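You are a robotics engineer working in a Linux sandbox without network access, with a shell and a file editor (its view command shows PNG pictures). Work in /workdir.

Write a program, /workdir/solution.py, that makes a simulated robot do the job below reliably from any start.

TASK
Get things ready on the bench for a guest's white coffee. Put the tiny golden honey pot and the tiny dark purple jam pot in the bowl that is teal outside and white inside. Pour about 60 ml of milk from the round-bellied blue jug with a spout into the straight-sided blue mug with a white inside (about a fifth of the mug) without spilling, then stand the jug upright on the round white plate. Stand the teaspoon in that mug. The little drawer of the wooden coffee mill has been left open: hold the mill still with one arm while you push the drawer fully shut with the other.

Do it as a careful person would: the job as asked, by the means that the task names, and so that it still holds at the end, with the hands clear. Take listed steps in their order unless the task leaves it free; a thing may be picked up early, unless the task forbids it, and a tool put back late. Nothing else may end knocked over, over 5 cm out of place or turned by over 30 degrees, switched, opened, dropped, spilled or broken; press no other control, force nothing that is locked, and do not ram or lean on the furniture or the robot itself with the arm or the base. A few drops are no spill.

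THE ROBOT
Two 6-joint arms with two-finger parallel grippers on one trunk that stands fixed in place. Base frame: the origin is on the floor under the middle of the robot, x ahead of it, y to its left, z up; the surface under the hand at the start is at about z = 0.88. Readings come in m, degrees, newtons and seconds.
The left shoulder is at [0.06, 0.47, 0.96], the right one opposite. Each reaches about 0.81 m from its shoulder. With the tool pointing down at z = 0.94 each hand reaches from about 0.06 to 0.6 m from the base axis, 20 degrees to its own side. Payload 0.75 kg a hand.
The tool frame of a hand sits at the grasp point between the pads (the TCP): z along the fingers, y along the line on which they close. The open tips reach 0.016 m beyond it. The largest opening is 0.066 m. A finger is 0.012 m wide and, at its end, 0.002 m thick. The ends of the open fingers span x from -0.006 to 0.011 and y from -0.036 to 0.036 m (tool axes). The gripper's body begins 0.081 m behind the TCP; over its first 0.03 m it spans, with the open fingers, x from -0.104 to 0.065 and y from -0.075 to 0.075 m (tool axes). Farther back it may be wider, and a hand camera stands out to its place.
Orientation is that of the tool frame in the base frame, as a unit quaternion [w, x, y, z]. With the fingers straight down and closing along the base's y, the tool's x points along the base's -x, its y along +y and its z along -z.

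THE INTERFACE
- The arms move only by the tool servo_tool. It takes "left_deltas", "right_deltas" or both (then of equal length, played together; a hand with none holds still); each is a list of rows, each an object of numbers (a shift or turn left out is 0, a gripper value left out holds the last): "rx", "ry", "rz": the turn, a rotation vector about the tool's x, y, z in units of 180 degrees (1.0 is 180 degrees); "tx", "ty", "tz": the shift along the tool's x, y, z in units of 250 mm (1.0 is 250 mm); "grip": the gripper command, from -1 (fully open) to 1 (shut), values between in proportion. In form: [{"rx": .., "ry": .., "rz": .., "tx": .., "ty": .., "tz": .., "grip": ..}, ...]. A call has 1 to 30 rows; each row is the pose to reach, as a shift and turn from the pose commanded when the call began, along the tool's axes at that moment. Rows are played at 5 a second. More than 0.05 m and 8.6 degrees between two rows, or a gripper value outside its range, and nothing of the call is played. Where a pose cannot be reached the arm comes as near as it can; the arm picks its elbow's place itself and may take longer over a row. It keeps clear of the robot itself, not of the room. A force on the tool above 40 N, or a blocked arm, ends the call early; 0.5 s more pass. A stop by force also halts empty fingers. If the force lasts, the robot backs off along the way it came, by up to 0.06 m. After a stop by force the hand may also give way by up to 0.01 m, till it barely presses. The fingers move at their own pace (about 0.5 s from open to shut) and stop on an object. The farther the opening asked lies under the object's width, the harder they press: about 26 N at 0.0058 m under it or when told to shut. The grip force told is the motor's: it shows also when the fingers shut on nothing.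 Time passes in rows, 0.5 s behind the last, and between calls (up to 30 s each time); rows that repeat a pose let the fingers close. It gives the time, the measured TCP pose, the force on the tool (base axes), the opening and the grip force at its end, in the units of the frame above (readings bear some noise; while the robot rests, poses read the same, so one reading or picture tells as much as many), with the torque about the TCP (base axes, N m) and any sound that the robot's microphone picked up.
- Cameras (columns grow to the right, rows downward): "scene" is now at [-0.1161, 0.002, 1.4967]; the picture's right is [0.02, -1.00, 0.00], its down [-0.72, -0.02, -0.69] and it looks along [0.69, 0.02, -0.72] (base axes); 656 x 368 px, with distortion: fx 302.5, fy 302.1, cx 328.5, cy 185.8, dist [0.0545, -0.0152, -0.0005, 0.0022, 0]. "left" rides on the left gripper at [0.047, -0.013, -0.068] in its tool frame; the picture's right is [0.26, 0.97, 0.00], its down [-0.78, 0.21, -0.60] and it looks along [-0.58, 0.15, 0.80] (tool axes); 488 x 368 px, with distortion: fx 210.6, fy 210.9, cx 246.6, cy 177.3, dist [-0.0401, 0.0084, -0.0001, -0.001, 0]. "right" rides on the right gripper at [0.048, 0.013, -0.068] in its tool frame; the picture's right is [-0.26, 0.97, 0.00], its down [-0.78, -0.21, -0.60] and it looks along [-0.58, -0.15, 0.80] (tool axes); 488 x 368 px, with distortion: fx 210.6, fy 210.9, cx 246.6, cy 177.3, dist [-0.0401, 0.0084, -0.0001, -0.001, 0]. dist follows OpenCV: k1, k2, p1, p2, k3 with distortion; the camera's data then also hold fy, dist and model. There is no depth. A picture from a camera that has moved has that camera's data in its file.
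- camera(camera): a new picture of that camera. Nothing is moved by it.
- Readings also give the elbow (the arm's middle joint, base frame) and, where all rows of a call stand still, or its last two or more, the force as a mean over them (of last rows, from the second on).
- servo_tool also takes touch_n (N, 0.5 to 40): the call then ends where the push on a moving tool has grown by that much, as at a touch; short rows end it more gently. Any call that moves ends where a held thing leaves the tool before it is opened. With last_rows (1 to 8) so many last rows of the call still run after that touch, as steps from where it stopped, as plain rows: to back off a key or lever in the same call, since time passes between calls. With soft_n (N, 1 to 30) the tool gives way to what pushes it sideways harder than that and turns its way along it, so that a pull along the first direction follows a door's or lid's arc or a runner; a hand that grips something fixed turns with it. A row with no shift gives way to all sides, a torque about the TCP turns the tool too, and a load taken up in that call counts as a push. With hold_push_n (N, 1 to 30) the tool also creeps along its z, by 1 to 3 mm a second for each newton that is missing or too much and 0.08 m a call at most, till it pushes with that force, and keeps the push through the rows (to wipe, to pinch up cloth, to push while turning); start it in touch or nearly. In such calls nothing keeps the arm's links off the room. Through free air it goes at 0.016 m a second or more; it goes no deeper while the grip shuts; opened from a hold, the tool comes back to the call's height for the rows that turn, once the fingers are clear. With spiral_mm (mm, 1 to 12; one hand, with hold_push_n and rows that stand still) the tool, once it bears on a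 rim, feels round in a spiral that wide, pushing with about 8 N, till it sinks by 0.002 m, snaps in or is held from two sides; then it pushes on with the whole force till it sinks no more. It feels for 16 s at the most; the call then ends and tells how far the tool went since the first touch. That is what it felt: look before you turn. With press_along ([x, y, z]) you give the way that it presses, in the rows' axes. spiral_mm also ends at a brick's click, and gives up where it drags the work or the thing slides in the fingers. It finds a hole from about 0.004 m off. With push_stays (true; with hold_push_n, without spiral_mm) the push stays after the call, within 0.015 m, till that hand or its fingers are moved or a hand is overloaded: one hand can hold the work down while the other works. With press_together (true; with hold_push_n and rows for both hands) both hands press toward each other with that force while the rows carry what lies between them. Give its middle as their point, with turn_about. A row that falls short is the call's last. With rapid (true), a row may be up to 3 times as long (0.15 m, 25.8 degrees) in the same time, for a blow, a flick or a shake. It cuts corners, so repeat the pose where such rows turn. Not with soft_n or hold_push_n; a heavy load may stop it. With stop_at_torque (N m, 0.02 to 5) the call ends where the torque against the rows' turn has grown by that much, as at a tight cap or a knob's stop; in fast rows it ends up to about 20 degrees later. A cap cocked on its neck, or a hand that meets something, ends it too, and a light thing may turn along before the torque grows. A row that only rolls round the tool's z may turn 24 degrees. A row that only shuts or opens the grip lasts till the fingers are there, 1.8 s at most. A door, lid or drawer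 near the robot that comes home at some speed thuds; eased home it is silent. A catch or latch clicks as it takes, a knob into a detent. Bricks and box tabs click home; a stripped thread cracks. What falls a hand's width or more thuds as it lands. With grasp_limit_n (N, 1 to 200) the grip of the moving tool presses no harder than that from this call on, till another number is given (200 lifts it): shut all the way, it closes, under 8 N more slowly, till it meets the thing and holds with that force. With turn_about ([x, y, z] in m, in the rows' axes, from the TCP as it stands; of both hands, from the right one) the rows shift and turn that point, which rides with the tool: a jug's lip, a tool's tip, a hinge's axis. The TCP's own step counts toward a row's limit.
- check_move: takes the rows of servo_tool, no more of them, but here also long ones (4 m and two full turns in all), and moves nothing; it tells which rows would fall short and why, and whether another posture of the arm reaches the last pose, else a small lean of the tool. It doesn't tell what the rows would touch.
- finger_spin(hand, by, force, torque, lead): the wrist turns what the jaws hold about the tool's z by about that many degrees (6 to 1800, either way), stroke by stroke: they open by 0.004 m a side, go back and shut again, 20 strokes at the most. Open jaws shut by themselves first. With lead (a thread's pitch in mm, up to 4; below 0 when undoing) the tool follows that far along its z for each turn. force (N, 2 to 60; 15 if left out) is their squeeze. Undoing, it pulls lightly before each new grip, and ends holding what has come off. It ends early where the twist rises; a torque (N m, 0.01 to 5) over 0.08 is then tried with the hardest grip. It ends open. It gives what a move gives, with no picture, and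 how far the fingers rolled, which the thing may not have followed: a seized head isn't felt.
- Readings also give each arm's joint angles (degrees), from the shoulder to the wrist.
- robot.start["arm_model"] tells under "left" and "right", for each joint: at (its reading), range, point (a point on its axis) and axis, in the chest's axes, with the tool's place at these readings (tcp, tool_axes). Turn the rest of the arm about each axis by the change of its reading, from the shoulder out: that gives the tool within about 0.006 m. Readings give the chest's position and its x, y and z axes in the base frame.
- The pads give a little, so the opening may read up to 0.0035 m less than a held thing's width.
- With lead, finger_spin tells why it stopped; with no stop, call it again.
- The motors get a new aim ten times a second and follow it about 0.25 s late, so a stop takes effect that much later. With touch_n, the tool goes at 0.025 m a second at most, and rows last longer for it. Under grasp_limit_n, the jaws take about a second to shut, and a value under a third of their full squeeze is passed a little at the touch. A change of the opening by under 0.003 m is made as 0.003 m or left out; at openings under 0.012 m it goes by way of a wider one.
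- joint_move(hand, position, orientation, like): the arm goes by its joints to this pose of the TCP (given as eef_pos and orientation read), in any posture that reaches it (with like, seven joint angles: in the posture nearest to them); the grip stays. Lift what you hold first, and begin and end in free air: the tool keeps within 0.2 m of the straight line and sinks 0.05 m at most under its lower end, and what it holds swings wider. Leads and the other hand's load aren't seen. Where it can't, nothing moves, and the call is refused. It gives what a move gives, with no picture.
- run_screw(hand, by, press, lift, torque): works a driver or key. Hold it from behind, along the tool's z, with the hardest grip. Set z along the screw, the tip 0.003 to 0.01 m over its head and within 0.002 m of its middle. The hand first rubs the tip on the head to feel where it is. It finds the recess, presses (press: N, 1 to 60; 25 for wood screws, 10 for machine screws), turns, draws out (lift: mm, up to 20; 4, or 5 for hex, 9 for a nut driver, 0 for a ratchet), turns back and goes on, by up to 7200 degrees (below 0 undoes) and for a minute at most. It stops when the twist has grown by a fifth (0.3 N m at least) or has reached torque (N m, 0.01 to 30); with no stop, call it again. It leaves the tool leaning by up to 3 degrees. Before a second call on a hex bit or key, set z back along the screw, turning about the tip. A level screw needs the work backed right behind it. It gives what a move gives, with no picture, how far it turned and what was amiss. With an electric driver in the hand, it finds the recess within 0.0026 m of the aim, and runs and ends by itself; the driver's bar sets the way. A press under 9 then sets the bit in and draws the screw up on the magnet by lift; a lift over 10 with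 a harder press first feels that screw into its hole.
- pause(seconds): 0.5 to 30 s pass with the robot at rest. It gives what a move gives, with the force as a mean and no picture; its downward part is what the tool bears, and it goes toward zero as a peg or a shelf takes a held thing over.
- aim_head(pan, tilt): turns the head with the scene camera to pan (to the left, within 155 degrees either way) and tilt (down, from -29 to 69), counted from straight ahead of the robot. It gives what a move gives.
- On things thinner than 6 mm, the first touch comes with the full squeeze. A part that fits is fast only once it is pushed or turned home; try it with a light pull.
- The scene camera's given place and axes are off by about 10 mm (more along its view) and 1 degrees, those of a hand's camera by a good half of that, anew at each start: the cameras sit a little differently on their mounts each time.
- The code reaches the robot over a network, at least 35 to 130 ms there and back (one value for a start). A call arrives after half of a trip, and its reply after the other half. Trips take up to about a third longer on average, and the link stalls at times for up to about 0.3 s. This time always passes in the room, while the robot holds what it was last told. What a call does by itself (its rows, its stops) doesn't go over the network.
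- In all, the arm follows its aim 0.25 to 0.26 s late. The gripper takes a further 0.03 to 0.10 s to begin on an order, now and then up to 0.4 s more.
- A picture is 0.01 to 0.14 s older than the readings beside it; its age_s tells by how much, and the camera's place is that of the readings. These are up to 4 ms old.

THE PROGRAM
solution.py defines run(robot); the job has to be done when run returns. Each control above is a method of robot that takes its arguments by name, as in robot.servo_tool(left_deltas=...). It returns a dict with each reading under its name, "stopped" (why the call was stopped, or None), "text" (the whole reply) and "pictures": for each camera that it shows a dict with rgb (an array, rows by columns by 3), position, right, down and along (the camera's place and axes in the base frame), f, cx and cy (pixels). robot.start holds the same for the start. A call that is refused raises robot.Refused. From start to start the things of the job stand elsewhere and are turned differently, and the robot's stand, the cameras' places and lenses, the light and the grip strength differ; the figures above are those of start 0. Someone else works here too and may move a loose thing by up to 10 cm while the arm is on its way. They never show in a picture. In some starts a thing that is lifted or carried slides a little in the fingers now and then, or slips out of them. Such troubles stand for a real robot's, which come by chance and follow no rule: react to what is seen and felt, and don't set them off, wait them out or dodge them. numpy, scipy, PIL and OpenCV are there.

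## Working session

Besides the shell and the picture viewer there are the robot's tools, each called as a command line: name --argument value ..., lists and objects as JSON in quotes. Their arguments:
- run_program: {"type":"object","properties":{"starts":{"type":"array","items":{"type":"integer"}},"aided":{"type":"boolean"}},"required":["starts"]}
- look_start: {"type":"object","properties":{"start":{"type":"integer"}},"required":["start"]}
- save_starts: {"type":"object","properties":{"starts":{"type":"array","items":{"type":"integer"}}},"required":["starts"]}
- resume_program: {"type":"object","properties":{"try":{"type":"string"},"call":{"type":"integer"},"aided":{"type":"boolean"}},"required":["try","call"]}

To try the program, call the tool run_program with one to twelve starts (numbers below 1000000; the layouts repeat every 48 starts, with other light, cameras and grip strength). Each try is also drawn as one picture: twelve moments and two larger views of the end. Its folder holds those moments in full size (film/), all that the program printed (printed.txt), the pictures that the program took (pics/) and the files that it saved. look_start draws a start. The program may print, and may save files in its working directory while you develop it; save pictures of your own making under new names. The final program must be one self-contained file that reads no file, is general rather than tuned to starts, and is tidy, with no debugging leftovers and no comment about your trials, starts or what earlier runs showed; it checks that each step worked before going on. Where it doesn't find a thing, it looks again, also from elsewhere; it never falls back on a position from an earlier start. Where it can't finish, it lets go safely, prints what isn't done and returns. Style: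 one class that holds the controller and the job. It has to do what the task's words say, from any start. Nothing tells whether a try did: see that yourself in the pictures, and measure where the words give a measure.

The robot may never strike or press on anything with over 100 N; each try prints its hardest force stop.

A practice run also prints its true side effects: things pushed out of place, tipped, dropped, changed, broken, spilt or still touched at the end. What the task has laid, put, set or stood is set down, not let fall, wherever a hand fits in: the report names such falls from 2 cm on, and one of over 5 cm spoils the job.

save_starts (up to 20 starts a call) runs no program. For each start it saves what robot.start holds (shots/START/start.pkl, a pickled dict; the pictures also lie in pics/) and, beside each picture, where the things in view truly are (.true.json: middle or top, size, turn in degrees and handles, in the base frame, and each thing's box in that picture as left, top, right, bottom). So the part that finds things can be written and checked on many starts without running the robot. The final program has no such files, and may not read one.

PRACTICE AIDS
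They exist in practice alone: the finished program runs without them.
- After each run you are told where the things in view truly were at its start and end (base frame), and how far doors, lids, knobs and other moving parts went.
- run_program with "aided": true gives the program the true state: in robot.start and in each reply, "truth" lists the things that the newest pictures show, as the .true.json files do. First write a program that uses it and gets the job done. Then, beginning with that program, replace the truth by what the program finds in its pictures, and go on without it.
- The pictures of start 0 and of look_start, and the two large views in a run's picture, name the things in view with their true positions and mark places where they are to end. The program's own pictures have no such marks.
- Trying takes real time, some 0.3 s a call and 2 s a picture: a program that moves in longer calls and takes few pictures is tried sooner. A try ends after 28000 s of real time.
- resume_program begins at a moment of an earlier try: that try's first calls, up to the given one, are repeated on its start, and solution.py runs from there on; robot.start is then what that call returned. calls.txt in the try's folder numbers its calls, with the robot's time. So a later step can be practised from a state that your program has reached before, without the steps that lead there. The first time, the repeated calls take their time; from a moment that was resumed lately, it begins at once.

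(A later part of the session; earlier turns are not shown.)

```bash
cd /workdir; ls runs/048_start237 runs/048_start237/film | head -130 | tr '\n' ' '
```

```text
runs/048_start237: calls.txt clutter.png film film.png log.txt ov_001_left.jpg ov_002_right.jpg ov_003_scene.jpg ov_004_scene.jpg ov_005_left.jpg ov_006_right.jpg ov_007_scene.jpg ov_008_left.jpg ov_009_right.jpg ov_010_scene.jpg ov_011_left.jpg ov_012_right.jpg ov_013_left.jpg ov_014_left.jpg ov_015_left.jpg ov_016_left.jpg ov_017_left.jpg ov_018_left.jpg ov_019_left.jpg ov_020_scene.jpg ov_021_left.jpg ov_022_left.jpg ov_023_left.jpg ov_024_left.jpg ov_025_left.jpg ov_026_left.jpg ov_027_left.jpg ov_028_scene.jpg ov_029_right.jpg ov_030_right.jpg ov_031_right.jpg ov_032_right.jpg ov_033_right.jpg ov_034_right.jpg ov_035_left.jpg ov_036_right.jpg ov_037_left.jpg ov_038_right.jpg ov_039_right.jpg ov_040_left.jpg ov_041_right.jpg ov_042_right.jpg ov_043_left.jpg ov_044_right.jpg ov_045_right.jpg ov_046_left.jpg ov_047_right.jpg ov_048_scene.jpg ov_049_right.jpg ov_050_right.jpg ov_051_right.jpg ov_052_scene.jpg ov_053_right.jpg ov_054_right.jpg ov_055_right.jpg ov_056_right.jpg ov_057_right.jpg ov_058_right.jpg ov_059_right.jpg ov_060_scene.jpg ov_061_scene.jpg ov_062_left.jpg ov_063_right.jpg ov_064_scene.jpg ov_065_left.jpg ov_066_right.jpg ov_067_scene.jpg ov_068_left.jpg ov_069_right.jpg ov_070_left.jpg ov_071_scene.jpg ov_072_scene.jpg ov_073_left.jpg ov_074_right.jpg ov_075_scene.jpg ov_076_left.jpg ov_077_right.jpg ov_078_scene.jpg ov_079_left.jpg ov_080_right.jpg ov_081_left.jpg ov_082_left.jpg ov_083_left.jpg ov_084_left.jpg ov_085_right.jpg ov_086_right.jpg ov_087_left.jpg ov_088_left.jpg ov_089_left.jpg ov_090_left.jpg ov_091_left.jpg ov_092_left.jpg ov_093_left.jpg ov_094_shot_mill.jpg ov_095_scene.jpg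 ov_096_scene.jpg ov_097_left.jpg ov_098_right.jpg ov_099_scene.jpg ov_100_left.jpg ov_101_right.jpg ov_102_scene.jpg ov_103_left.jpg ov_104_right.jpg pics printed.txt rec.pkl snap.pkl solution.py  runs/048_start237/film: 00_0s.png 01_18s.png 02_35s.png 03_51s.png 04_75s.png 05_97s.png 06_125s.png 07_142s.png 08_173s.png 09_189s.png 10_222s.png 11_237s.png 
```

```bash
cd /workdir; grep -h "drawer gap" runs/03[7-9]_start*/log.txt runs/04*_start*/log.txt | awk '{print $4}' | sort -n | tr '\n' ' '; echo; grep -n -A75 "STEP stand the teaspoon" runs/048_start235/log.txt | cut -c1-220 | grep -v settle
```

```text
0.0019 0.0021 0.003 0.003 0.003 0.003 0.003 0.003 0.003 0.003 0.003 0.003 0.003 0.003 0.003 0.003 0.003 0.003 0.003 0.0031 0.0032 0.0037 0.0038 0.0039 0.0039 0.0041 0.0041 0.0041 0.0042 0.0043 0.0045 0.0046 0.0047 0.0047 0.005 0.005 0.0051 0.0054 0.0056 0.0057 
218: t=177.1 STEP stand the teaspoon in the mug
219-  [62] t=177.1 cpu=13 scene bowl:0.75 drawer:0.83 mill:0.86 mug:0.84 plate:1.00 spoon:0.91 
220- t=177.1 choose spoon left 0.0363 [ 0.64  0.   -0.77] [-0.77  0.   -0.64]
221-      #136 servo l n=12 t=181.4 p=[0.3247, -0.0032, 0.9489] w=0.026 g=0.1 F=[-8.0, 11.3, 0.5] q=[52, 21, 92, 41, 42, -60] 
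223-  [63] t=181.4 cpu=14 left mug:0.64 spoon:0.65 
224-      #138 servo l n=2 t=182.7 p=[0.3246, -0.0247, 0.9253] w=0.026 g=0.1 F=[-7.7, 11.5, 1.8] q=[53, 26, 89, 41, 39, -60] 
226-  [64] t=182.7 cpu=14 left mug:0.68 spoon:0.51 
227-      #140 servo l n=2 t=184.0 p=[0.3239, -0.0446, 0.9027] w=0.026 g=0.1 F=[-7.8, 12.1, 1.4] q=[55, 30, 87, 42, 37, -59] 
228-      #141 servo l n=1 t=184.8 p=[0.3253, -0.0447, 0.9025] w=0.026 g=0.1 F=[-7.8, 8.8, 2.4] q=[55, 30, 86, 43, 37, -60] 
230-  [65] t=184.8 cpu=14 left mug:0.85 spoon:0.62 
232-      #143 servo l n=1 t=186.1 p=[0.3268, -0.0441, 0.9023] w=0.0077 g=23.0 F=[-1.3, 4.4, 5.2] q=[54, 30, 86, 42, 37, -59] 
233- t=186.1 gripped spoon 0.0077 23.0
234-      #144 servo l n=3 t=187.3 p=[0.3266, -0.0414, 0.9244] w=0.0077 g=23.3 F=[0.3, -1.6, -8.7] q=[54, 28, 85, 39, 40, -55] 
235-  [66] t=187.3 cpu=14 left mug:0.69 spoon:0.80 
236-      #146 servo l n=30 t=191.2 p=[0.29, 0.0071, 1.0404] w=0.0 g=18.3 F=[-2.1, 1.0, -2.3] q=[52, 8, 97, 50, 44, -5] stopped in row 12 (left hand): the held thing left the tool; the commanded pose is now the measured 
237-      #147 joint l n=0 t=192.0 p=[0.2898, 0.0072, 1.0403] w=0.0 g=17.9 F=[0.2, -0.7, -1.5] q=[52, 8, 97, 50, 44, -5] 
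238- t=192.0 TROUBLE the left arm was stopped in row 12 (left hand): the held thing left the tool
239-      #148 servo l n=11 t=194.8 p=[0.2641, 0.3594, 1.173] w=0.0 g=17.8 F=[1.3, -1.9, -6.9] q=[15, -28, 97, 16, 100, -40] 
241-      #149 servo l n=1 t=196.4 p=[0.264, 0.3611, 1.1736] w=0.0657 g=0.1 F=[1.5, 0.0, -6.8] q=[15, -28, 97, 16, 100, -40] 
242-      #150 servo r n=12 t=199.5 p=[0.272, -0.3521, 1.1688] w=0.0301 g=0.1 F=[0.2, 2.8, -9.5] q=[20, -30, 99, 11, 94, -42] 
244-      #151 servo r n=1 t=200.5 p=[0.2721, -0.3527, 1.1694] w=0.066 g=0.1 F=[1.1, 3.3, -8.6] q=[20, -30, 99, 12, 94, -41] 
245-  [67] t=200.5 cpu=14 scene bowl:0.75 drawer:0.67 mill:0.83 mug:0.87 plate:1.00 
246-  [68] t=200.5 cpu=14 scene  
247-  [69] t=200.5 cpu=14 left bowl:0.78 drawer:0.88 mill:0.76 mug:0.71 plate:1.00 
248-  [70] t=200.5 cpu=14 right bowl:0.87 drawer:0.76 mill:0.69 mug:0.88 plate:1.00 
249-  [71] t=200.5 cpu=16 scene  GONE spoon
250-  [72] t=200.5 cpu=16 left bowl:0.79 drawer:0.88 mill:0.77 mug:0.69 plate:1.00 
251-  [73] t=200.5 cpu=16 right bowl:0.87 drawer:0.76 mill:0.69 mug:0.88 plate:1.00 
252-  [74] t=200.5 cpu=16 scene drawer:0.67 mill:0.82 
253-  [75] t=200.5 cpu=16 left drawer:0.88 mill:0.77 
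254-  [76] t=200.5 cpu=16 right drawer:0.88 mill:0.67 
255-  places plate=[ 392. -305.]/-0 bowl=[408. 427.]/-0 mug=[418. -78.]/-17 jug=[ 394. -309.]/120 mill=[567.  84.]/-104 drawer=[510.  99.]/-104 honey=[395. 441.]/75 jam=[427. 409.]/-17 spoon=[ 352. -563.]/-158
256- t=200.5 choose spoon right 0.0927 [-0.5   0.   -0.87] [-0.87  0.    0.5 ]
257-      #155 servo r n=30 t=211.1 p=[0.3456, -0.5825, 0.9569] w=0.0192 g=0.0 F=[1.4, -1.5, 7.7] q=[-36, -18, 135, 33, 47, 101] 
259-  [77] t=211.1 cpu=18 right plate:1.00 GONE spoon
260- t=211.1 TROUBLE the spoon is not where it was
261-      #158 servo r n=30 t=218.5 p=[0.2777, -0.3572, 1.1672] w=0.0192 g=0.0 F=[2.0, -0.3, -10.2] q=[19, -29, 99, 10, 94, -40] 
262-      #159 servo r n=1 t=219.4 p=[0.2754, -0.3567, 1.1691] w=0.0192 g=0.1 F=[2.6, -0.6, -8.6] q=[19, -29, 98, 10, 94, -41] 
264-      #160 servo r n=1 t=220.6 p=[0.2744, -0.3569, 1.1701] w=0.066 g=0.1 F=[4.5, 0.7, -4.4] q=[20, -30, 98, 10, 94, -42] 
265-  [78] t=220.6 cpu=18 scene bowl:0.74 drawer:0.80 mill:0.82 mug:0.86 plate:1.00 
266-  [79] t=220.6 cpu=18 scene  
267-  [80] t=220.6 cpu=18 left bowl:0.84 drawer:0.76 mill:0.78 mug:0.74 plate:1.00 
268-  [81] t=220.6 cpu=18 right drawer:0.88 mill:0.81 mug:0.90 plate:1.00 
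269-  [82] t=220.6 cpu=19 scene spoon:0.46 
270-  [83] t=220.6 cpu=19 left bowl:0.86 drawer:0.76 mill:0.78 mug:0.74 plate:1.00 
271-  [84] t=220.6 cpu=20 right drawer:0.88 mill:0.80 mug:0.91 plate:1.00 
272-  [85] t=220.6 cpu=20 scene drawer:0.78 mill:0.83 
273-  [86] t=220.6 cpu=20 left drawer:0.81 mill:0.78 
274-  [87] t=220.6 cpu=20 right drawer:0.88 mill:0.81 
275-  places plate=[ 392. -305.]/0 bowl=[408. 428.]/-0 mug=[418. -78.]/-17 jug=[ 393. -309.]/120 mill=[567.  84.]/-104 drawer=[509.  99.]/-104 honey=[395. 441.]/75 jam=[427. 410.]/-17 spoon=[ 361. -559.]/137
276- t=220.6 choose spoon right 0.0778 [-0.71  0.   -0.71] [ 0.71  0.   -0.71]
277-      #164 servo r n=18 t=228.6 p=[0.3416, -0.5389, 0.9384] w=0.0192 g=0.0 F=[0.5, 2.6, 8.0] q=[7, -24, 150, -61, 36, 93] 
278-      #165 servo r n=1 t=229.4 p=[0.3481, -0.531, 0.9425] w=0.0192 g=0.1 F=[1.7, 0.6, -8.5] q=[8, -24, 150, -62, 35, 94] 
280-  [88] t=229.4 cpu=21 right  GONE spoon
281-      #167 servo r n=2 t=230.6 p=[0.3646, -0.5478, 0.9156] w=0.0192 g=0.0 F=[-12.6, 1.6, 1.2] q=[2, -16, 150, -74, 28, 104] 
282-      #168 servo r n=1 t=231.5 p=[0.3649, -0.5483, 0.9176] w=0.0192 g=0.1 F=[-0.7, -3.5, -7.9] q=[3, -16, 149, -73, 29, 103] 
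283-      #169 servo r n=1 t=232.4 p=[0.3649, -0.5473, 0.918] w=0.0192 g=0.0 F=[12.4, 2.9, -3.5] q=[2, -16, 149, -72, 28, 102] 
284-      #170 servo r n=1 t=233.3 p=[0.3627, -0.5466, 0.9159] w=0.0192 g=0.0 F=[1.8, 2.2, 6.6] q=[2, -16, 150, -72, 28, 102] 
286-  [89] t=233.3 cpu=21 right  
287-      #172 servo r n=2 t=234.5 p=[0.3784, -0.5599, 0.894] w=0.0192 g=0.0 F=[-11.7, 1.6, 2.5] q=[-1, -9, 148, -84, 25, 113] 
289-  [90] t=234.5 cpu=21 right  
291-      #174 servo r n=1 t=235.8 p=[0.3797, -0.5606, 0.8947] w=0.0 g=17.0 F=[-8.0, 0.3, 3.5] q=[-1, -8, 148, -85, 25, 114] 
292- t=235.8 gripped spoon 0.0 17.0
293-      #175 servo r n=1 t=236.8 p=[0.38, -0.5602, 0.8944] w=0.0189 g=0.1 F=[-10.7, -0.3, 0.2] q=[-1, -8, 148, -85, 24, 114] 
```

View /workdir/runs/048_start235/film.png

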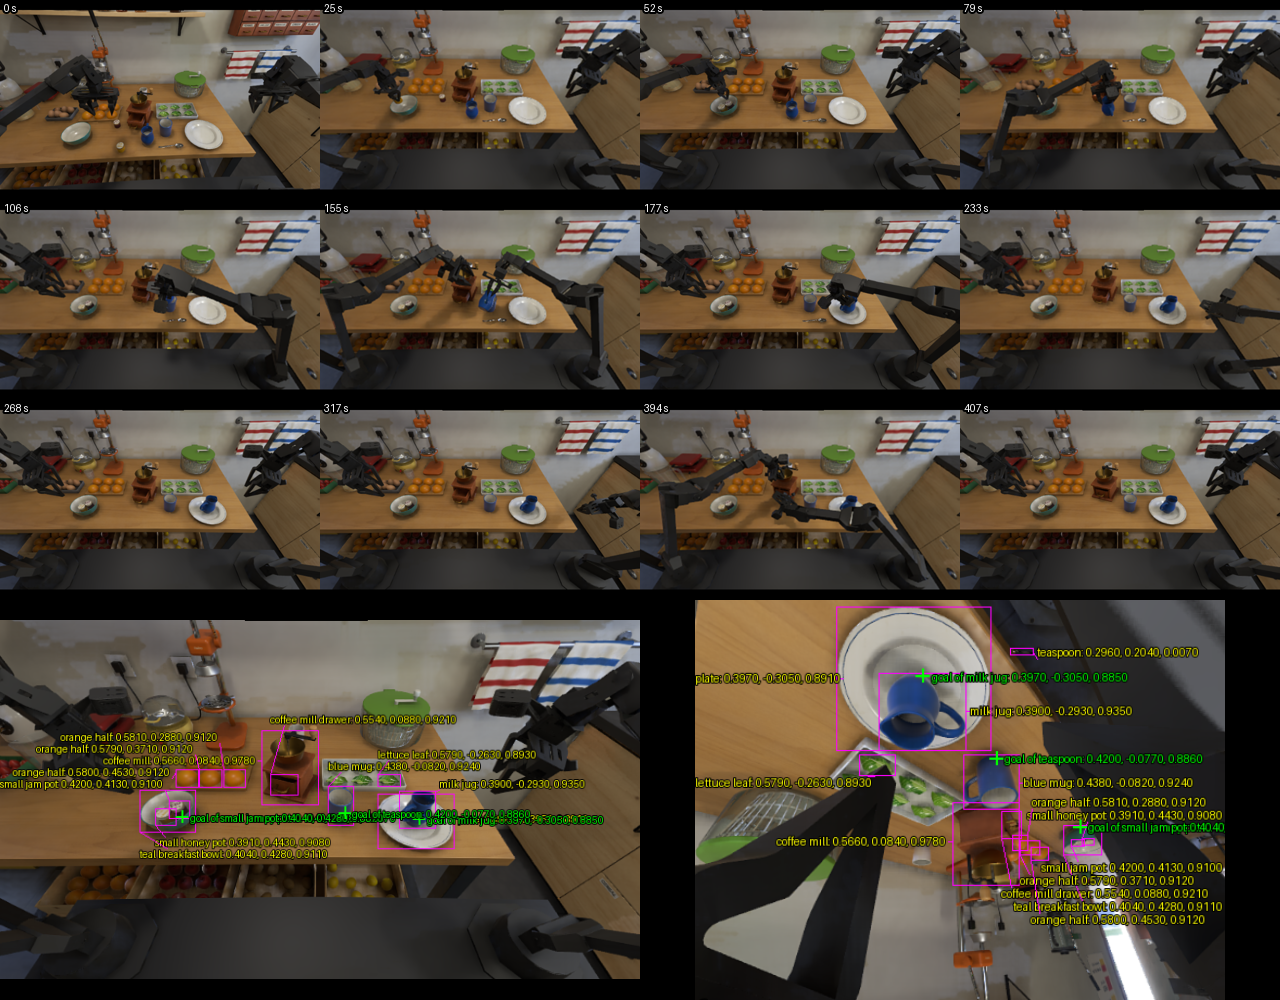

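```bash
cd /workdir; grep -H -B6 "TROUBLE.*\(left the tool\|slipped\|slid\)" runs/*/log.txt | grep "servo\|TROUBLE\|gripped" | cut -c1-170 | tail -70; cat runs/048_start235/printed.txt | tail -12
```

```text
runs/012_start1/log.txt-      #16 servo r n=1 t=16.1 p=[0.2625, 0.0206, 0.9363] w=0.0358 g=0.0 F=[-8.1, -14.3, 2.4]  right joints allow a turn about the tool's z of: [250
runs/012_start1/log.txt-      #17 servo r n=1 t=16.8 p=[0.2613, 0.0236, 0.9358] w=0.0358 g=0.0 F=[-7.0, -14.4, 0.7]  right joints allow a turn about the tool's z of: [250
runs/012_start1/log.txt-      #18 servo r n=1 t=18.4 p=[0.263, 0.025, 0.9368] w=0.0 g=25.6 F=[-3.6, -4.5, -2.7] stopped in row 1 (right hand): the held thing left the too
runs/012_start1/log.txt:TROUBLE the right arm was stopped: stopped in row 1 (right hand): the held thing left the tool; the commanded pose is now the measured one
runs/012_start13/log.txt- t=66.9 gripped jug 0.0122 23.4
runs/012_start13/log.txt-RES gripped G (40, 63, 12) 1 0.0122 23.4 ([0.284, -0.065, 0.93], -52.0, 1)
runs/012_start13/log.txt-      #81 servo r n=2 t=68.2 p=[0.3101, -0.1233, 0.9525] w=0.0073 g=23.5 F=[1.5, 0.3, -10.7]  right joints allow a turn about the tool's z of: [2
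runs/012_start13/log.txt-      #83 servo r n=2 t=69.8 p=[0.3102, -0.1232, 0.972] w=0.0 g=18.2 F=[0.0, -0.8, 0.4] stopped in row 2 (right hand): the held thing left the to
runs/012_start13/log.txt:TROUBLE the right arm was stopped: stopped in row 2 (right hand): the held thing left the tool; the commanded pose is now the measured one
runs/013_start0/log.txt-      #63 servo l n=1 t=65.8 p=[0.2634, 0.0705, 0.9711] w=0.0659 g=0.1 F=[-0.4, 0.1, -8.8] q=[66, 20, 79, -6, 83, -71]  left joints allow a turn a
runs/013_start0/log.txt-      #64 servo l n=1 t=67.3 p=[0.2635, 0.071, 0.9735] w=0.0597 g=25.7 F=[1.2, -1.9, -2.5] q=[66, 20, 79, -6, 83, -71]  left joints allow a turn a
runs/013_start0/log.txt- t=67.3 gripped jug 0.0597 25.7
runs/013_start0/log.txt-      #65 servo l n=3 t=69.4 p=[0.2636, 0.0713, 1.0059] w=0.0 g=20.6 F=[-3.1, 6.5, -3.0] q=[66, 19, 74, -6, 89, -72] stopped in row 3 (left hand):
runs/013_start0/log.txt: t=70.2 TROUBLE the left arm was stopped: stopped in row 3 (left hand): the held thing left the tool; the commanded pose is now the measured one
runs/016_start66/log.txt-      #146 servo l n=1 t=175.2 p=[0.4854, -0.0724, 1.1011] w=0.0077 g=27.1 F=[13.6, -23.8, 3.6] q=[56, 32, 60, -41, 25, -148] 
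runs/016_start66/log.txt-      #147 servo l n=8 t=177.8 p=[0.4848, -0.0728, 1.0108] w=0.0 g=21.4 F=[0.0, -1.5, 0.7] q=[56, 35, 72, -74, 16, -112] stopped in row 8 (left h
runs/016_start66/log.txt: t=178.6 TROUBLE the left arm was stopped: stopped in row 8 (left hand): the held thing left the tool; the commanded pose is now the measured one
runs/021_start138/log.txt-      #118 servo l n=23 t=211.1 p=[0.2653, 0.3685, 1.1709] w=0.0659 g=0.0 F=[8.4, -5.1, 10.0] q=[16, -28, 97, 12, 100, -45]  stops so far: 2, th
runs/021_start138/log.txt-      #119 servo r n=30 t=217.7 p=[0.5376, -0.2049, 1.0567] w=0.0123 g=25.0 F=[-1.2, -0.3, -12.2] q=[32, 37, 36, -9, 98, -99]  stops so far: 2, 
runs/021_start138/log.txt-      #120 servo r n=30 t=224.3 p=[0.506, -0.2299, 1.0381] w=0.0123 g=25.2 F=[6.6, 4.0, 6.3] q=[30, 29, 52, -5, 96, -107]  stops so far: 2, the 
runs/021_start138/log.txt-      #121 servo r n=14 t=227.0 p=[0.4156, -0.2982, 1.0485] w=0.0 g=19.2 F=[-0.8, -0.5, 0.0] q=[24, 13, 76, 3, 100, -135] stopped in row 8 (righ
runs/021_start138/log.txt: t=227.8 TROUBLE the right arm was stopped in row 8 (right hand): the held thing left the tool
runs/021_start138/log.txt-      #220 servo r n=1 t=325.1 p=[0.3745, -0.1729, 0.8922] w=0.0076 g=24.6 F=[16.0, 6.9, 28.4] q=[30, 21, 100, 33, 63, 76]  stops so far: 2, the
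runs/021_start138/log.txt- t=325.1 gripped spoon 0.0076 24.6
runs/021_start138/log.txt-      #221 servo r n=3 t=326.3 p=[0.3747, -0.1755, 0.9197] w=0.0074 g=24.9 F=[-2.9, -0.4, -9.5] q=[31, 18, 97, 30, 68, 80]  stops so far: 2, the
runs/021_start138/log.txt-      #223 servo r n=20 t=329.1 p=[0.3855, -0.1714, 1.0562] w=0.0 g=18.8 F=[5.8, 5.8, 6.2] q=[40, 9, 80, 6, 81, 103] stopped in row 7 (right han
runs/021_start138/log.txt: t=329.8 TROUBLE the right arm was stopped in row 7 (right hand): the held thing left the tool
runs/037_start207/log.txt-      #63 servo r n=1 t=66.3 p=[0.3334, -0.0626, 0.979] w=0.0596 g=33.4 F=[-7.3, -11.7, -0.2] q=[53, 28, 66, 8, 87, 48] 
runs/037_start207/log.txt- t=66.3 gripped jug 0.0596 33.4
runs/037_start207/log.txt-      #64 servo r n=3 t=67.5 p=[0.3351, -0.0627, 1.0099] w=0.0604 g=0.6 F=[-4.6, -8.4, -9.8] q=[53, 28, 60, 8, 92, 48] 
runs/037_start207/log.txt-      #66 servo r n=24 t=68.7 p=[0.335, -0.0621, 1.0114] w=0.0 g=25.4 F=[1.4, 1.9, 1.4] q=[53, 28, 60, 8, 93, 48] stopped in row 1 (right hand):
runs/037_start207/log.txt: t=69.4 TROUBLE the right arm was stopped in row 1 (right hand): the held thing left the tool
runs/037_start207/log.txt-      #81 servo r n=1 t=84.8 p=[0.3277, -0.0608, 0.9781] w=0.0596 g=32.8 F=[12.8, 16.7, 0.5] q=[54, 28, 67, 8, 86, 47] 
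runs/037_start207/log.txt- t=84.8 gripped jug 0.0596 32.8
runs/037_start207/log.txt-      #82 servo r n=3 t=86.5 p=[0.3289, -0.0601, 1.0143] w=0.0 g=23.5 F=[0.9, 0.7, 0.3] q=[54, 27, 60, 7, 92, 47] stopped in row 3 (right hand):
runs/037_start207/log.txt: t=87.3 TROUBLE the right arm was stopped in row 3 (right hand): the held thing left the tool
runs/043_start217/log.txt-      #140 servo l n=1 t=167.5 p=[0.2691, -0.1093, 0.8961] w=0.0071 g=33.2 F=[-8.4, 20.3, -0.1] q=[67, 40, 66, 14, 48, -29] 
runs/043_start217/log.txt- t=167.5 gripped spoon 0.0071 33.2
runs/043_start217/log.txt-      #141 servo l n=3 t=168.7 p=[0.268, -0.1095, 0.9214] w=0.0071 g=32.9 F=[0.2, -0.6, -8.9] q=[67, 38, 64, 13, 52, -27] 
runs/043_start217/log.txt-      #143 servo l n=30 t=171.3 p=[0.3096, -0.0493, 1.0069] w=0.0 g=25.4 F=[0.0, -1.9, 1.5] q=[60, 24, 74, 18, 52, -64] stopped in row 7 (left h
runs/043_start217/log.txt: t=172.1 TROUBLE the left arm was stopped in row 7 (left hand): the held thing left the tool
runs/048_start138/log.txt-      #71 servo r n=18 t=82.9 p=[0.5011, -0.2589, 1.0367] w=0.0106 g=24.9 F=[-28.1, -7.4, -14.7] q=[18, 31, 52, 20, 102, 79] 
runs/048_start138/log.txt: t=82.9 TROUBLE the jug has slid in the fingers
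runs/048_start138/log.txt-      #128 servo r n=1 t=190.6 p=[0.4951, -0.0377, 1.0073] w=0.0344 g=0.1 F=[0.5, -0.6, -7.7] q=[51, 22, 95, -105, 21, -155]  stops so far: 9, t
runs/048_start138/log.txt: t=190.6 TROUBLE the jug has slid in the fingers
runs/048_start235/log.txt-      #143 servo l n=1 t=186.1 p=[0.3268, -0.0441, 0.9023] w=0.0077 g=23.0 F=[-1.3, 4.4, 5.2] q=[54, 30, 86, 42, 37, -59] 
runs/048_start235/log.txt- t=186.1 gripped spoon 0.0077 23.0
runs/048_start235/log.txt-      #144 servo l n=3 t=187.3 p=[0.3266, -0.0414, 0.9244] w=0.0077 g=23.3 F=[0.3, -1.6, -8.7] q=[54, 28, 85, 39, 40, -55] 
runs/048_start235/log.txt-      #146 servo l n=30 t=191.2 p=[0.29, 0.0071, 1.0404] w=0.0 g=18.3 F=[-2.1, 1.0, -2.3] q=[52, 8, 97, 50, 44, -5] stopped in row 12 (left hand
runs/048_start235/log.txt: t=192.0 TROUBLE the left arm was stopped in row 12 (left hand): the held thing left the tool
The mug holds about 56 ml of milk.
At 192 s: the left arm was stopped in row 12 (left hand): the held thing left the tool.
At 211 s: the spoon is not where it was.
At 237 s: the spoon is not between the fingers.
Not done: stand the teaspoon in the mug.
```

```bash
cd /workdir; grep -n -A200 "STEP pour" runs/048_start138/log.txt | cut -c1-200 | grep -v settle | sed -n 25,140p
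```

```text
132-  [44] t=82.9 cpu=10 right plate:0.54 GONE jug
133-  [45] t=82.9 cpu=10 right  GONE jug
134-  [46] t=82.9 cpu=10 right  GONE jug
135- t=82.9 slid 0.0151 35 {}
136- t=82.9 TROUBLE the jug has slid in the fingers
137- t=82.9 TROUBLE the right arm has no free way
138- t=82.9 TROUBLE the right arm has no free way
139-      #73 servo r n=30 t=102.1 p=[0.3179, -0.2985, 1.0256] w=0.0106 g=25.0 F=[-4.1, -4.3, -1.9] q=[40, 10, 90, -10, 110, -15] 
140-      #74 servo r n=30 t=108.7 p=[0.2487, -0.1219, 1.0012] w=0.0104 g=24.4 F=[2.2, 18.6, -2.7] q=[83, 8, 104, -49, 78, -71] 
141-      #75 servo r n=15 t=112.3 p=[0.3202, 0.001, 0.9797] w=0.008 g=25.3 F=[-9.5, -15.3, 3.4] q=[69, 12, 108, -80, 21, -84] 
142-      #76 servo r n=1 t=113.1 p=[0.3221, 0.003, 0.9783] w=0.008 g=24.8 F=[-2.7, 1.3, 8.8] q=[68, 13, 108, -82, 21, -82] 
144-  [47] t=113.1 cpu=22 right  
145-  [48] t=113.1 cpu=23 right  
146-  [49] t=113.1 cpu=23 right  
147-      #78 servo r n=1 t=114.3 p=[0.3262, -0.0005, 0.9776] w=0.0072 g=24.5 F=[1.3, 2.6, 9.9] q=[68, 13, 108, -81, 21, -85] 
148-      #79 servo r n=1 t=115.1 p=[0.3255, -0.0004, 0.9777] w=0.0072 g=24.8 F=[6.3, 5.2, 13.1] q=[68, 13, 108, -82, 21, -84] 
149-      #80 servo r n=1 t=115.9 p=[0.3215, 0.0012, 0.9762] w=0.007 g=25.6 F=[3.9, 6.8, 14.3] q=[69, 13, 108, -80, 21, -85] 
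151-      #81 servo r n=2 t=116.9 p=[0.3211, 0.0023, 0.9697] w=0.0055 g=25.5 F=[1.4, 1.0, 27.6] q=[69, 14, 110, -92, 21, -72] 
152-      #82 servo r n=1 t=117.7 p=[0.3214, 0.0022, 0.9694] w=0.0055 g=24.9 F=[0.2, -3.8, 36.5] q=[68, 14, 110, -93, 21, -71] 
153-      #83 servo r n=1 t=118.7 p=[0.3221, 0.0011, 0.967] w=0.0051 g=25.2 F=[-1.1, -0.1, -2.7] q=[68, 14, 110, -93, 21, -71] stopped in row 1 (right hand): the force on the tool passed its limit at 
154-      #84 joint r n=0 t=119.5 p=[0.322, 0.0009, 0.9668] w=0.0051 g=25.0 F=[4.3, 11.3, 7.3] q=[68, 14, 110, -93, 21, -71]  stops so far: 1, the hardest at 40 N
155- t=119.5 TROUBLE the right arm was stopped in row 1 (right hand): the force on the tool passed its limit at 40 N (the readings are from after the stop)
156-      #85 servo r n=2 t=120.7 p=[0.3206, -0.0025, 0.973] w=0.0051 g=25.1 F=[0.5, -1.3, -11.8] q=[68, 13, 109, -80, 21, -84]  stops so far: 1, the hardest at 40 N
158-  [50] t=120.7 cpu=23 right  
159-  [51] t=120.7 cpu=23 right  
160-  [52] t=120.7 cpu=23 right  
162-      #87 servo r n=6 t=123.0 p=[0.3215, -0.0029, 0.9646] w=0.0051 g=25.0 F=[1.0, -1.0, -0.6] q=[68, 13, 111, -90, 21, -73] stopped in row 6 (right hand): the force on the tool passed its limit at
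163-      #88 joint r n=0 t=123.8 p=[0.3215, -0.0032, 0.9645] w=0.0049 g=25.2 F=[2.3, 2.6, 7.5] q=[68, 13, 111, -90, 21, -73]  stops so far: 2, the hardest at 40 N
164- t=123.8 TROUBLE the right arm was stopped in row 6 (right hand): the force on the tool passed its limit at 40 N (the readings are from after the stop)
165-      #89 servo r n=2 t=124.9 p=[0.3217, 0.0001, 0.9717] w=0.0049 g=25.1 F=[0.4, 0.3, -11.5] q=[68, 13, 109, -80, 21, -84]  stops so far: 2, the hardest at 40 N
167-  [53] t=124.9 cpu=23 right  
168-  [54] t=124.9 cpu=24 right  
169-  [55] t=124.9 cpu=24 right  
171-      #91 servo r n=6 t=127.3 p=[0.3213, -0.002, 0.9639] w=0.0049 g=25.3 F=[-0.7, -0.7, -1.0] q=[68, 14, 111, -90, 21, -74] stopped in row 6 (right hand): the force on the tool passed its limit at
172-      #92 joint r n=0 t=128.2 p=[0.3211, -0.0022, 0.9638] w=0.0049 g=25.0 F=[2.1, 5.8, 10.3] q=[68, 14, 111, -91, 21, -73]  stops so far: 3, the hardest at 40 N
173- t=128.2 TROUBLE the right arm was stopped in row 6 (right hand): the force on the tool passed its limit at 40 N (the readings are from after the stop)
174-      #93 servo r n=2 t=129.4 p=[0.3218, 0.0003, 0.9724] w=0.0049 g=24.5 F=[1.4, -0.1, -10.6] q=[68, 13, 109, -81, 21, -83]  stops so far: 3, the hardest at 40 N
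176-  [56] t=129.4 cpu=24 right  
177-  [57] t=129.4 cpu=24 right jug:0.44 
178-  [58] t=129.4 cpu=24 right  
180-      #95 servo r n=6 t=131.9 p=[0.3211, -0.0025, 0.9629] w=0.0049 g=25.0 F=[-0.1, -0.7, -1.0] q=[68, 14, 111, -92, 21, -73] stopped in row 6 (right hand): the force on the tool passed its limit a
181-      #96 joint r n=0 t=132.7 p=[0.321, -0.0026, 0.9628] w=0.0049 g=25.0 F=[2.6, 6.1, 10.4] q=[68, 14, 111, -92, 21, -72]  stops so far: 4, the hardest at 40 N
182- t=132.7 TROUBLE the right arm was stopped in row 6 (right hand): the force on the tool passed its limit at 40 N (the readings are from after the stop)
183-      #97 servo r n=2 t=134.1 p=[0.3214, 0.0004, 0.9736] w=0.0047 g=24.9 F=[0.5, -0.1, -10.5] q=[68, 13, 108, -80, 21, -85]  stops so far: 4, the hardest at 40 N
185-  [59] t=134.1 cpu=24 right  
186-  [60] t=134.1 cpu=25 right jug:0.35 
187-  [61] t=134.1 cpu=25 right  
189-      #99 servo r n=6 t=136.5 p=[0.3202, -0.0029, 0.9605] w=0.0049 g=25.1 F=[-1.3, 1.3, 0.1] q=[68, 14, 111, -91, 21, -73] stopped in row 6 (right hand): the force on the tool passed its limit at 
190-      #100 joint r n=0 t=137.3 p=[0.3198, -0.0029, 0.9603] w=0.0049 g=25.4 F=[0.5, 6.0, 10.3] q=[69, 14, 111, -93, 21, -72]  stops so far: 5, the hardest at 40 N
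191- t=137.3 TROUBLE the right arm was stopped in row 6 (right hand): the force on the tool passed its limit at 40 N (the readings are from after the stop)
192-      #101 servo r n=2 t=138.4 p=[0.3208, -0.0001, 0.9699] w=0.0049 g=24.9 F=[0.5, 0.3, -10.5] q=[68, 13, 109, -81, 21, -84]  stops so far: 5, the hardest at 40 N
194-  [62] t=138.4 cpu=25 right  
195-  [63] t=138.4 cpu=25 right  GONE jug
196-  [64] t=138.4 cpu=25 right  GONE jug
198-      #103 servo r n=6 t=140.8 p=[0.318, -0.0025, 0.9579] w=0.0051 g=25.0 F=[-0.6, -2.9, 0.0] q=[69, 14, 111, -92, 21, -73] stopped in row 6 (right hand): the force on the tool passed its limit at
199-      #104 joint r n=0 t=141.6 p=[0.3176, -0.0026, 0.9577] w=0.0049 g=24.7 F=[2.2, 5.7, 10.7] q=[69, 14, 111, -93, 21, -72]  stops so far: 6, the hardest at 40 N
200- t=141.6 TROUBLE the right arm was stopped in row 6 (right hand): the force on the tool passed its limit at 40 N (the readings are from after the stop)
201-      #105 servo r n=2 t=142.7 p=[0.3217, -0.0007, 0.9713] w=0.0049 g=24.6 F=[0.6, -0.2, -10.3] q=[68, 13, 109, -82, 21, -83]  stops so far: 6, the hardest at 40 N
203-  [65] t=142.7 cpu=25 right  
204-  [66] t=142.7 cpu=26 right jug:0.43 
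205-  [67] t=142.7 cpu=26 right jug:0.42 
207-      #107 servo r n=6 t=145.2 p=[0.3206, -0.0036, 0.958] w=0.0051 g=25.8 F=[-1.1, -2.1, -0.6] q=[68, 14, 111, -91, 21, -73] stopped in row 6 (right hand): the force on the tool passed its limit a
208-      #108 joint r n=0 t=146.0 p=[0.3206, -0.0039, 0.9578] w=0.0051 g=24.9 F=[2.0, 0.0, 7.1] q=[68, 14, 111, -91, 21, -73]  stops so far: 7, the hardest at 40 N
209- t=146.0 TROUBLE the right arm was stopped in row 6 (right hand): the force on the tool passed its limit at 40 N (the readings are from after the stop)
210-      #109 servo r n=2 t=147.0 p=[0.3215, -0.0005, 0.9714] w=0.0051 g=25.0 F=[0.6, -0.4, -11.2] q=[68, 13, 109, -80, 21, -84]  stops so far: 7, the hardest at 40 N
212-  [68] t=147.0 cpu=26 right  
213-  [69] t=147.0 cpu=26 right jug:0.43 
214-  [70] t=147.0 cpu=26 right jug:0.37 
216-      #111 servo r n=6 t=149.5 p=[0.3207, -0.0043, 0.9577] w=0.0051 g=24.7 F=[-1.3, -1.0, -1.8] q=[68, 14, 111, -91, 21, -73] stopped in row 6 (right hand): the force on the tool passed its limit 
217-      #112 joint r n=0 t=150.3 p=[0.3207, -0.0042, 0.9576] w=0.0051 g=25.0 F=[2.5, 6.1, 8.3] q=[68, 14, 111, -91, 21, -73]  stops so far: 8, the hardest at 40 N
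218- t=150.3 TROUBLE the right arm was stopped in row 6 (right hand): the force on the tool passed its limit at 40 N (the readings are from after the stop)
219- t=150.3 STEP stand the jug on the plate
220-      #113 servo r n=20 t=154.9 p=[0.2389, -0.3558, 1.0218] w=0.0051 g=24.8 F=[6.0, 10.9, 1.7] q=[84, -48, 152, -59, 75, -82]  stops so far: 8, the hardest at 40 N
222-  [71] t=154.9 cpu=26 scene bowl:0.67 drawer:0.89 mill:0.89 plate:0.86 spoon:0.47 GONE mug
223-  [72] t=154.9 cpu=27 scene mug:0.81 
224-  [73] t=154.9 cpu=27 left bowl:0.56 mill:0.78 mug:0.73 plate:0.97 spoon:0.54 
225-  [74] t=154.9 cpu=27 scene  
226-  [75] t=154.9 cpu=27 left bowl:0.56 mill:0.78 mug:0.74 plate:0.97 spoon:0.50 
227-  [76] t=154.9 cpu=28 scene drawer:0.89 mill:0.89 
228-  [77] t=154.9 cpu=28 left mill:0.80 
229-  places plate=[ 458. -314.]/-0 bowl=[491. 417.]/-0 mug=[ 494. -147.]/-157 jug=[ 297. -371.]/180 mill=[593.  68.]/-152 drawer=[565. 120.]/-152 honey=[491. 437.]/30 jam=[490. 393.]/29 spoon=[ 368. 
230-      #116 servo r n=12 t=159.7 p=[0.3934, -0.297, 0.9724] w=0.0049 g=25.9 F=[-5.6, 0.9, 19.4] q=[44, -12, 139, -81, 33, -73]  stops so far: 8, the hardest at 40 N
231-      #117 servo r n=1 t=160.5 p=[0.3965, -0.2981, 0.9796] w=0.0049 g=25.4 F=[-1.4, 2.2, -8.7] q=[44, -13, 138, -81, 33, -74]  stops so far: 8, the hardest at 40 N
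233-  [78] t=160.5 cpu=28 right mug:0.85 plate:1.00 
234-  [79] t=160.5 cpu=28 right  
235-  [80] t=160.5 cpu=28 right  
236-      #119 servo r n=1 t=161.7 p=[0.4, -0.2998, 0.9884] w=0.0049 g=25.2 F=[0.5, 0.2, -11.3] q=[44, -13, 138, -82, 34, -73]  stops so far: 8, the hardest at 40 N
238-      #120 servo r n=3 t=163.2 p=[0.4044, -0.2954, 0.9714] w=0.0055 g=25.1 F=[0.1, -0.3, -1.5] q=[44, -10, 141, -98, 34, -59] stopped in row 3 (right hand): the force on the tool passed its limit 
239-      #121 joint r n=0 t=164.0 p=[0.4051, -0.2944, 0.9727] w=0.0053 g=25.0 F=[1.5, -3.4, 5.5] q=[44, -10, 140, -98, 34, -59]  stops so far: 9, the hardest at 40 N
240- t=164.0 TROUBLE the right arm was stopped in row 3 (right hand): the force on the tool passed its limit at 40 N (the readings are from after the stop)
241- t=164.0 TROUBLE there is no room to set the jug down
242- t=164.0 TROUBLE there is no room to set the jug down
243- t=164.0 TROUBLE there is no room to set the jug down
244- t=164.0 TROUBLE there is no room to set the jug down
245- t=164.0 TROUBLE there is no room to set the jug down
246- t=164.0 TROUBLE there is no room to set the jug down
247- t=164.0 TROUBLE there is no room to set the jug down
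248- t=164.0 TROUBLE there is no room to set the jug down
249- t=164.0 STEP stand the teaspoon in the mug
250-      #122 servo r n=11 t=166.9 p=[0.2402, -0.3443, 1.0358] w=0.0053 g=25.3 F=[2.6, 11.3, 2.1] q=[85, -47, 150, -60, 75, -81]  stops so far: 9, the hardest at 40 N
252-  [81] t=166.9 cpu=29 scene bowl:0.65 drawer:0.89 mill:0.87 mug:0.86 plate:0.82 spoon:0.50 
253-  [82] t=166.9 cpu=29 scene  
254-  [83] t=166.9 cpu=29 left bowl:0.57 mill:0.78 mug:0.81 plate:0.97 spoon:0.54 GONE jug
255-  [84] t=166.9 cpu=29 scene  
256-  [85] t=166.9 cpu=29 left bowl:0.58 mill:0.78 mug:0.78 plate:0.97 spoon:0.50 GONE jug
257-  [86] t=166.9 cpu=29 scene drawer:0.89 mill:0.87 
258-  [87] t=166.9 cpu=29 left mill:0.79 
259-  places plate=[ 459. -315.]/-0 bowl=[491. 417.]/-0 mug=[ 494. -147.]/-157 jug=[ 299. -358.]/-179 mill=[593.  68.]/-152 drawer=[566. 120.]/-152 honey=[491. 437.]/30 jam=[490. 394.]/29 spoon=[ 369.
260- t=166.9 choose spoon right 0.0331 [ 0.  0. -1.] [1. 0. 0.]
261- t=166.9 TROUBLE the right arm has no free way
262- t=166.9 TROUBLE there is no room to set the jug down
263- t=166.9 TROUBLE there is no room to set the jug down
264- t=166.9 TROUBLE there is no room to set the jug down
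265- t=166.9 TROUBLE there is no room to set the jug down
266- t=166.9 TROUBLE there is no room to set the jug down
267- t=166.9 TROUBLE there is no room to set the jug down
```

```bash
cd /workdir/dev; grep -n -B2 -A22 "def check_jug" src_old_044/f_job.py; grep -n -A22 "def recover" src_old_044/f_job.py; cat mkres.py; cat x_up.py | head -60; sed -n 118,136p ../runs/048_start138/log.txt | cut -c1-200
```

```text
91-                      costs=0.15 * np.hypot(x, y), above=0.05, opening=0.03)
92-
93:    def check_jug(self):
94-        """Look at the held jug. If it has slid till it dangles from the fingertips, lay it on the plate."""
95-        self.check_load("right")
96-        if self.look("right").seen.get("jug", 0) < 0.7 and self.width("right") > 0.0105:
97-            self.assume("jug", self.own_pose("jug") @ shift(*JUG_DANGLE), 0, 0, holder="right")
98-            self.park("left")
99-            self.set_down("jug", self.plate_place())
100-            self.forget("jug")
101-            raise RuntimeError("the jug has swung down in the fingers")
102-
103-    def watch_post(self, stations):
104-        """The merit and pose of the left hand that keeps off the jug's stations and sees past the first into the mug."""
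105-        mug, later = self.pose("mug")[:3, 3], self.tool_for("jug", stations)
106-        heading, roll, pitch, distance = grid(np.arange(24) * 15 * DEG, np.arange(8) * 45 * DEG,
107-                                              np.array([-25, -10, 5]) * DEG, (0.16, 0.2, 0.25, 0.3))
108-        eyes = (shift(*mug) @ shift(z=MUG_RIM) @ pointing(heading, 30 * DEG, roll) @ shift(z=-distance)
109-                @ turn("x", pitch))
110-        poses = eyes @ np.linalg.inv(self.mount["left"])
111-        gaps = self.clearance("left", poses, OPEN, later=later)
112-        free = gaps > 0.003
113-        if not free.any():
114-            return -1.0, None
115-        around = heading[free, None] + np.linspace(-50, 50, 7) * DEG
390:    def recover(self):
391-        """After a mishap: forget what has slipped out, and draw empty hands back from what they touch."""
392-        for hand in HANDS:
393-            name = self.held(hand)
394-            if name and self.width(hand) < self.least_width[hand]:
395-                self.forget(name)
396-            if not self.held(hand) and self.clearance(hand, self.tool(hand)[None], self.width(hand))[0] < 0.015:
397-                self.grip(hand, max(self.opening[hand], min(self.width(hand) + 0.02, OPEN)))
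398-                self.withdraw(hand)
399-
400-    def put_aside(self):
401-        """Stand whatever the hands hold on the bench."""
402-        for hand in filter(self.held, HANDS):
403-            self.set_down(self.held(hand), self.bench_place(self.held(hand), min(self.width(hand) + 0.024, OPEN)))
404-
405-    def attempt(self, action, tries):
406-        """Do a step, with new tries after mishaps; tells whether it got done.
407-
408-        When the same mishap keeps coming back, the last try starts with empty hands.
409-        """
410-        troubles, repeats = [], 0
411-        while len(troubles) < tries and repeats < 4:
412-            try:
# mkres.py run snap-index experiment.py : builds solution.py = sol + embedded snapshot + experiment
import sys,pickle,base64,subprocess,zlib
S=pickle.load(open(f'/workdir/runs/{sys.argv[1]}/snap.pkl','rb')); k=int(sys.argv[2])
s=[x for x in S if x['i']==k][0]; s=dict(s); s['mount']={x['camera']:x['given'] for x in S if x['camera']!='scene'}
print('call',s['n'],'time',s['now']['time'])
pre='''
import base64,zlib
def restored(robot):
    s=pickle.loads(zlib.decompress(base64.b64decode(%r)))
    LOG[0]=open("log.txt","w"); J=CoffeeJob(Spy(robot)); J.now=s["now"]; J.state=s["state"]; J.covariance=np.float64(s["covariance"]); J.bench_colour=s["bench"]; J.gain=s.get("gain",dict(scene=1,left=1,right=1)); J.mount=s["mount"]; J.uncalibrated=set()
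    for n,(p,h) in s["things"].items(): J.things[n].pose,J.things[n].holder=p,h; J.things[n].taken_from=None
    for h in HANDS:
        q=J.joints(h); J.opening[h]=0 if J.held(h) else J.width(h); J.holds[h]=Record(least=.001,width=J.width(h),grasp=J.held(h) and np.linalg.inv(J.own_pose(J.held(h))),swing=0.,slid=False)
    J.bench_front=min(J.pose(n)[0,3] for n in J.known())
    return J
def recommand(J,h,rising):
    J.rising[h]=np.array(rising,bool); q=J.joints(h); J.place_joints(h,q-J.lag(h,q,J.rising[h]))
''' % base64.b64encode(zlib.compress(pickle.dumps(s)))
open('/tmp/x.py','w').write(pre+open(sys.argv[3]).read()); subprocess.run(['python3','/workdir/dev/build.py','/tmp/x.py'])
TILT=0
def run(robot):
    J=restored(robot); h="right"
    own0=J.own_pose("jug"); k=[0]
    def show(tag):
        r=J.now; c=robot.camera(camera=h); T=[t for t in c.get("truth",[]) if "jug" in t["name"]]
        k[0]+=1; cv2.imwrite(f"p{k[0]:02d}.jpg",c["pictures"][h]["rgb"][:,:,::-1])
        own=None
        if T: own=((np.linalg.inv(J.tool(h))@shift(*T[0]["centre"]))[:3,3]*1e3).round(1)
        say("SHOW",tag,r["time"],r[h+"_eef_pos"],r[h+"_width"],r.get("stopped"),'rigid',round(tilt_of(J.tool(h)@own0)/DEG),T and (T[0]["tilt"],own))
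    recommand(J,"right",[1,0,0,1,1,0]); show("rec")
    way=np.array([160,8])*DEG
    J.travel(h,J.tool_for("jug",shift(-.02,0,.04)@J.pouring(*way,TILT*DEG))); show("there")
    J.now=robot.pause(seconds=1.5); show("pause")
    J.travel(h,J.tool_for("jug",shift(-.02,0,.04)@J.pouring(*way,20*DEG))); show("tilted")
  [41] t=73.7 cpu=9 right jug:0.96 
      #65 servo r n=3 t=75.1 p=[0.3482, -0.0161, 0.9443] w=0.03 g=0.1 F=[-4.8, -9.2, 1.4] q=[56, 24, 82, 7, 52, 160] 
      #66 servo r n=1 t=75.9 p=[0.3466, -0.0147, 0.9442] w=0.03 g=0.0 F=[-7.1, -10.6, 0.1] q=[56, 24, 82, 7, 52, 160] 
    settle right [-0.2  0.3  0.2] [[-0.1, 0.1, 0.2, 0.4, 0.0, -0.2], [-0.1, -0.0, -0.1, -0.2, -0.0, -0.5]]
  [42] t=75.9 cpu=9 right jug:0.97 
    settle right [ 0.1 -0.3 -0.1] [[-0.1, 0.1, 0.2, 0.4, 0.0, -0.2], [-0.1, -0.0, -0.1, -0.2, -0.0, -0.5]]
      #68 servo r n=1 t=77.0 p=[0.3468, -0.0145, 0.9437] w=0.0061 g=25.4 F=[-8.9, -15.4, -0.4] q=[56, 24, 82, 7, 52, 160] 
 t=77.0 gripped jug 0.0061 25.4
      #69 servo r n=3 t=78.2 p=[0.3454, -0.0152, 0.9626] w=0.0061 g=24.8 F=[-1.2, -1.1, -14.3] q=[56, 24, 79, 7, 58, 161] 
  [43] t=78.2 cpu=9 right jug:0.85 
 t=78.2 pour plan 0.0077 [320. -16.] [ 0.45  -0.019  1.148]
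 t=78.2 upright stand 0.0029 0.067 34
      #71 servo r n=18 t=82.9 p=[0.5011, -0.2589, 1.0367] w=0.0106 g=24.9 F=[-28.1, -7.4, -14.7] q=[18, 31, 52, 20, 102, 79] 
    settle right [ 2.   0.4 -4.5] [[0.0, 0.4, 0.2, 0.4, -0.2, -0.3], [0.0, 1.1, 0.3, -0.6, -0.0, 0.2]]
  [44] t=82.9 cpu=10 right plate:0.54 GONE jug
  [45] t=82.9 cpu=10 right  GONE jug
  [46] t=82.9 cpu=10 right  GONE jug
 t=82.9 slid 0.0151 35 {}
 t=82.9 TROUBLE the jug has slid in the fingers
```

```bash
cd /workdir/dev; python3 m.py /tmp/m.png 3 0.5 ../runs/048_start138/ov_04[2-7]_*.jpg; cat m.py; sed -n 30,48p src/d_motion.py
```

```text
import sys,cv2,numpy as np
# usage: m.py out cols scale files...
out,cols,sc=sys.argv[1],int(sys.argv[2]),float(sys.argv[3])
ims=[]
for f in sys.argv[4:]:
    im=cv2.imread(f); im=cv2.resize(im,None,fx=sc,fy=sc,interpolation=cv2.INTER_CUBIC if sc>1 else cv2.INTER_AREA)
    cv2.putText(im,f.split('/')[-1][:-4],(4,14),0,0.5,(0,255,255),1); ims.append(im)
H=max(i.shape[0] for i in ims);W=max(i.shape[1] for i in ims)
ims=[np.pad(i,((0,H-i.shape[0]),(0,W-i.shape[1]),(0,0))) for i in ims]
while len(ims)%cols: ims.append(np.zeros_like(ims[0]))
cv2.imwrite(out,np.vstack([np.hstack(ims[r:r+cols]) for r in range(0,len(ims),cols)]))
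                side = np.hypot(np.maximum(np.abs(x - cx) - hx, 0), np.maximum(np.abs(y - cy) - hy, 0)) - rounding
                side = np.maximum(side, -side - wall) if wall else side
                rise = np.maximum(low - z, z - high)
                gap = np.hypot(np.maximum(side, 0), np.maximum(rise, 0)) + np.minimum(np.maximum(side, rise), 0)
                result[close] = np.minimum(result[close], gap)
        return result

    def map_clutter(self, view):
        """Mark the parts of the bench on which something other than the things of the job lies."""
        cell, origin = 0.005, np.array([0.1, -0.8])
        xs, ys = origin[0] + cell * np.arange(150), origin[1] + cell * np.arange(320)
        places = np.c_[grid(xs, ys).T, np.full(len(xs) * len(ys), BENCH + 0.02)]
        pixels = self.project(view, places).reshape(len(xs), len(ys), 2)
        explained = cv2.dilate(np.uint8(self.ranges(view, self.known()) < 9), np.ones((9, 9))) > 0
        odd = self.sample(np.float32((view.maps["bench"] < 0.3) & ~explained & ~self.screen(view)), pixels) > 0.5
        self.bench_front = min([self.bench_front] + [self.pose(name)[0, 3] for name in self.known()
                                                     if self.things[name].holder is None])
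        odd[xs < self.bench_front] = False
        odd = cv2.morphologyEx(np.uint8(odd), cv2.MORPH_OPEN, np.ones((4, 4)))
```

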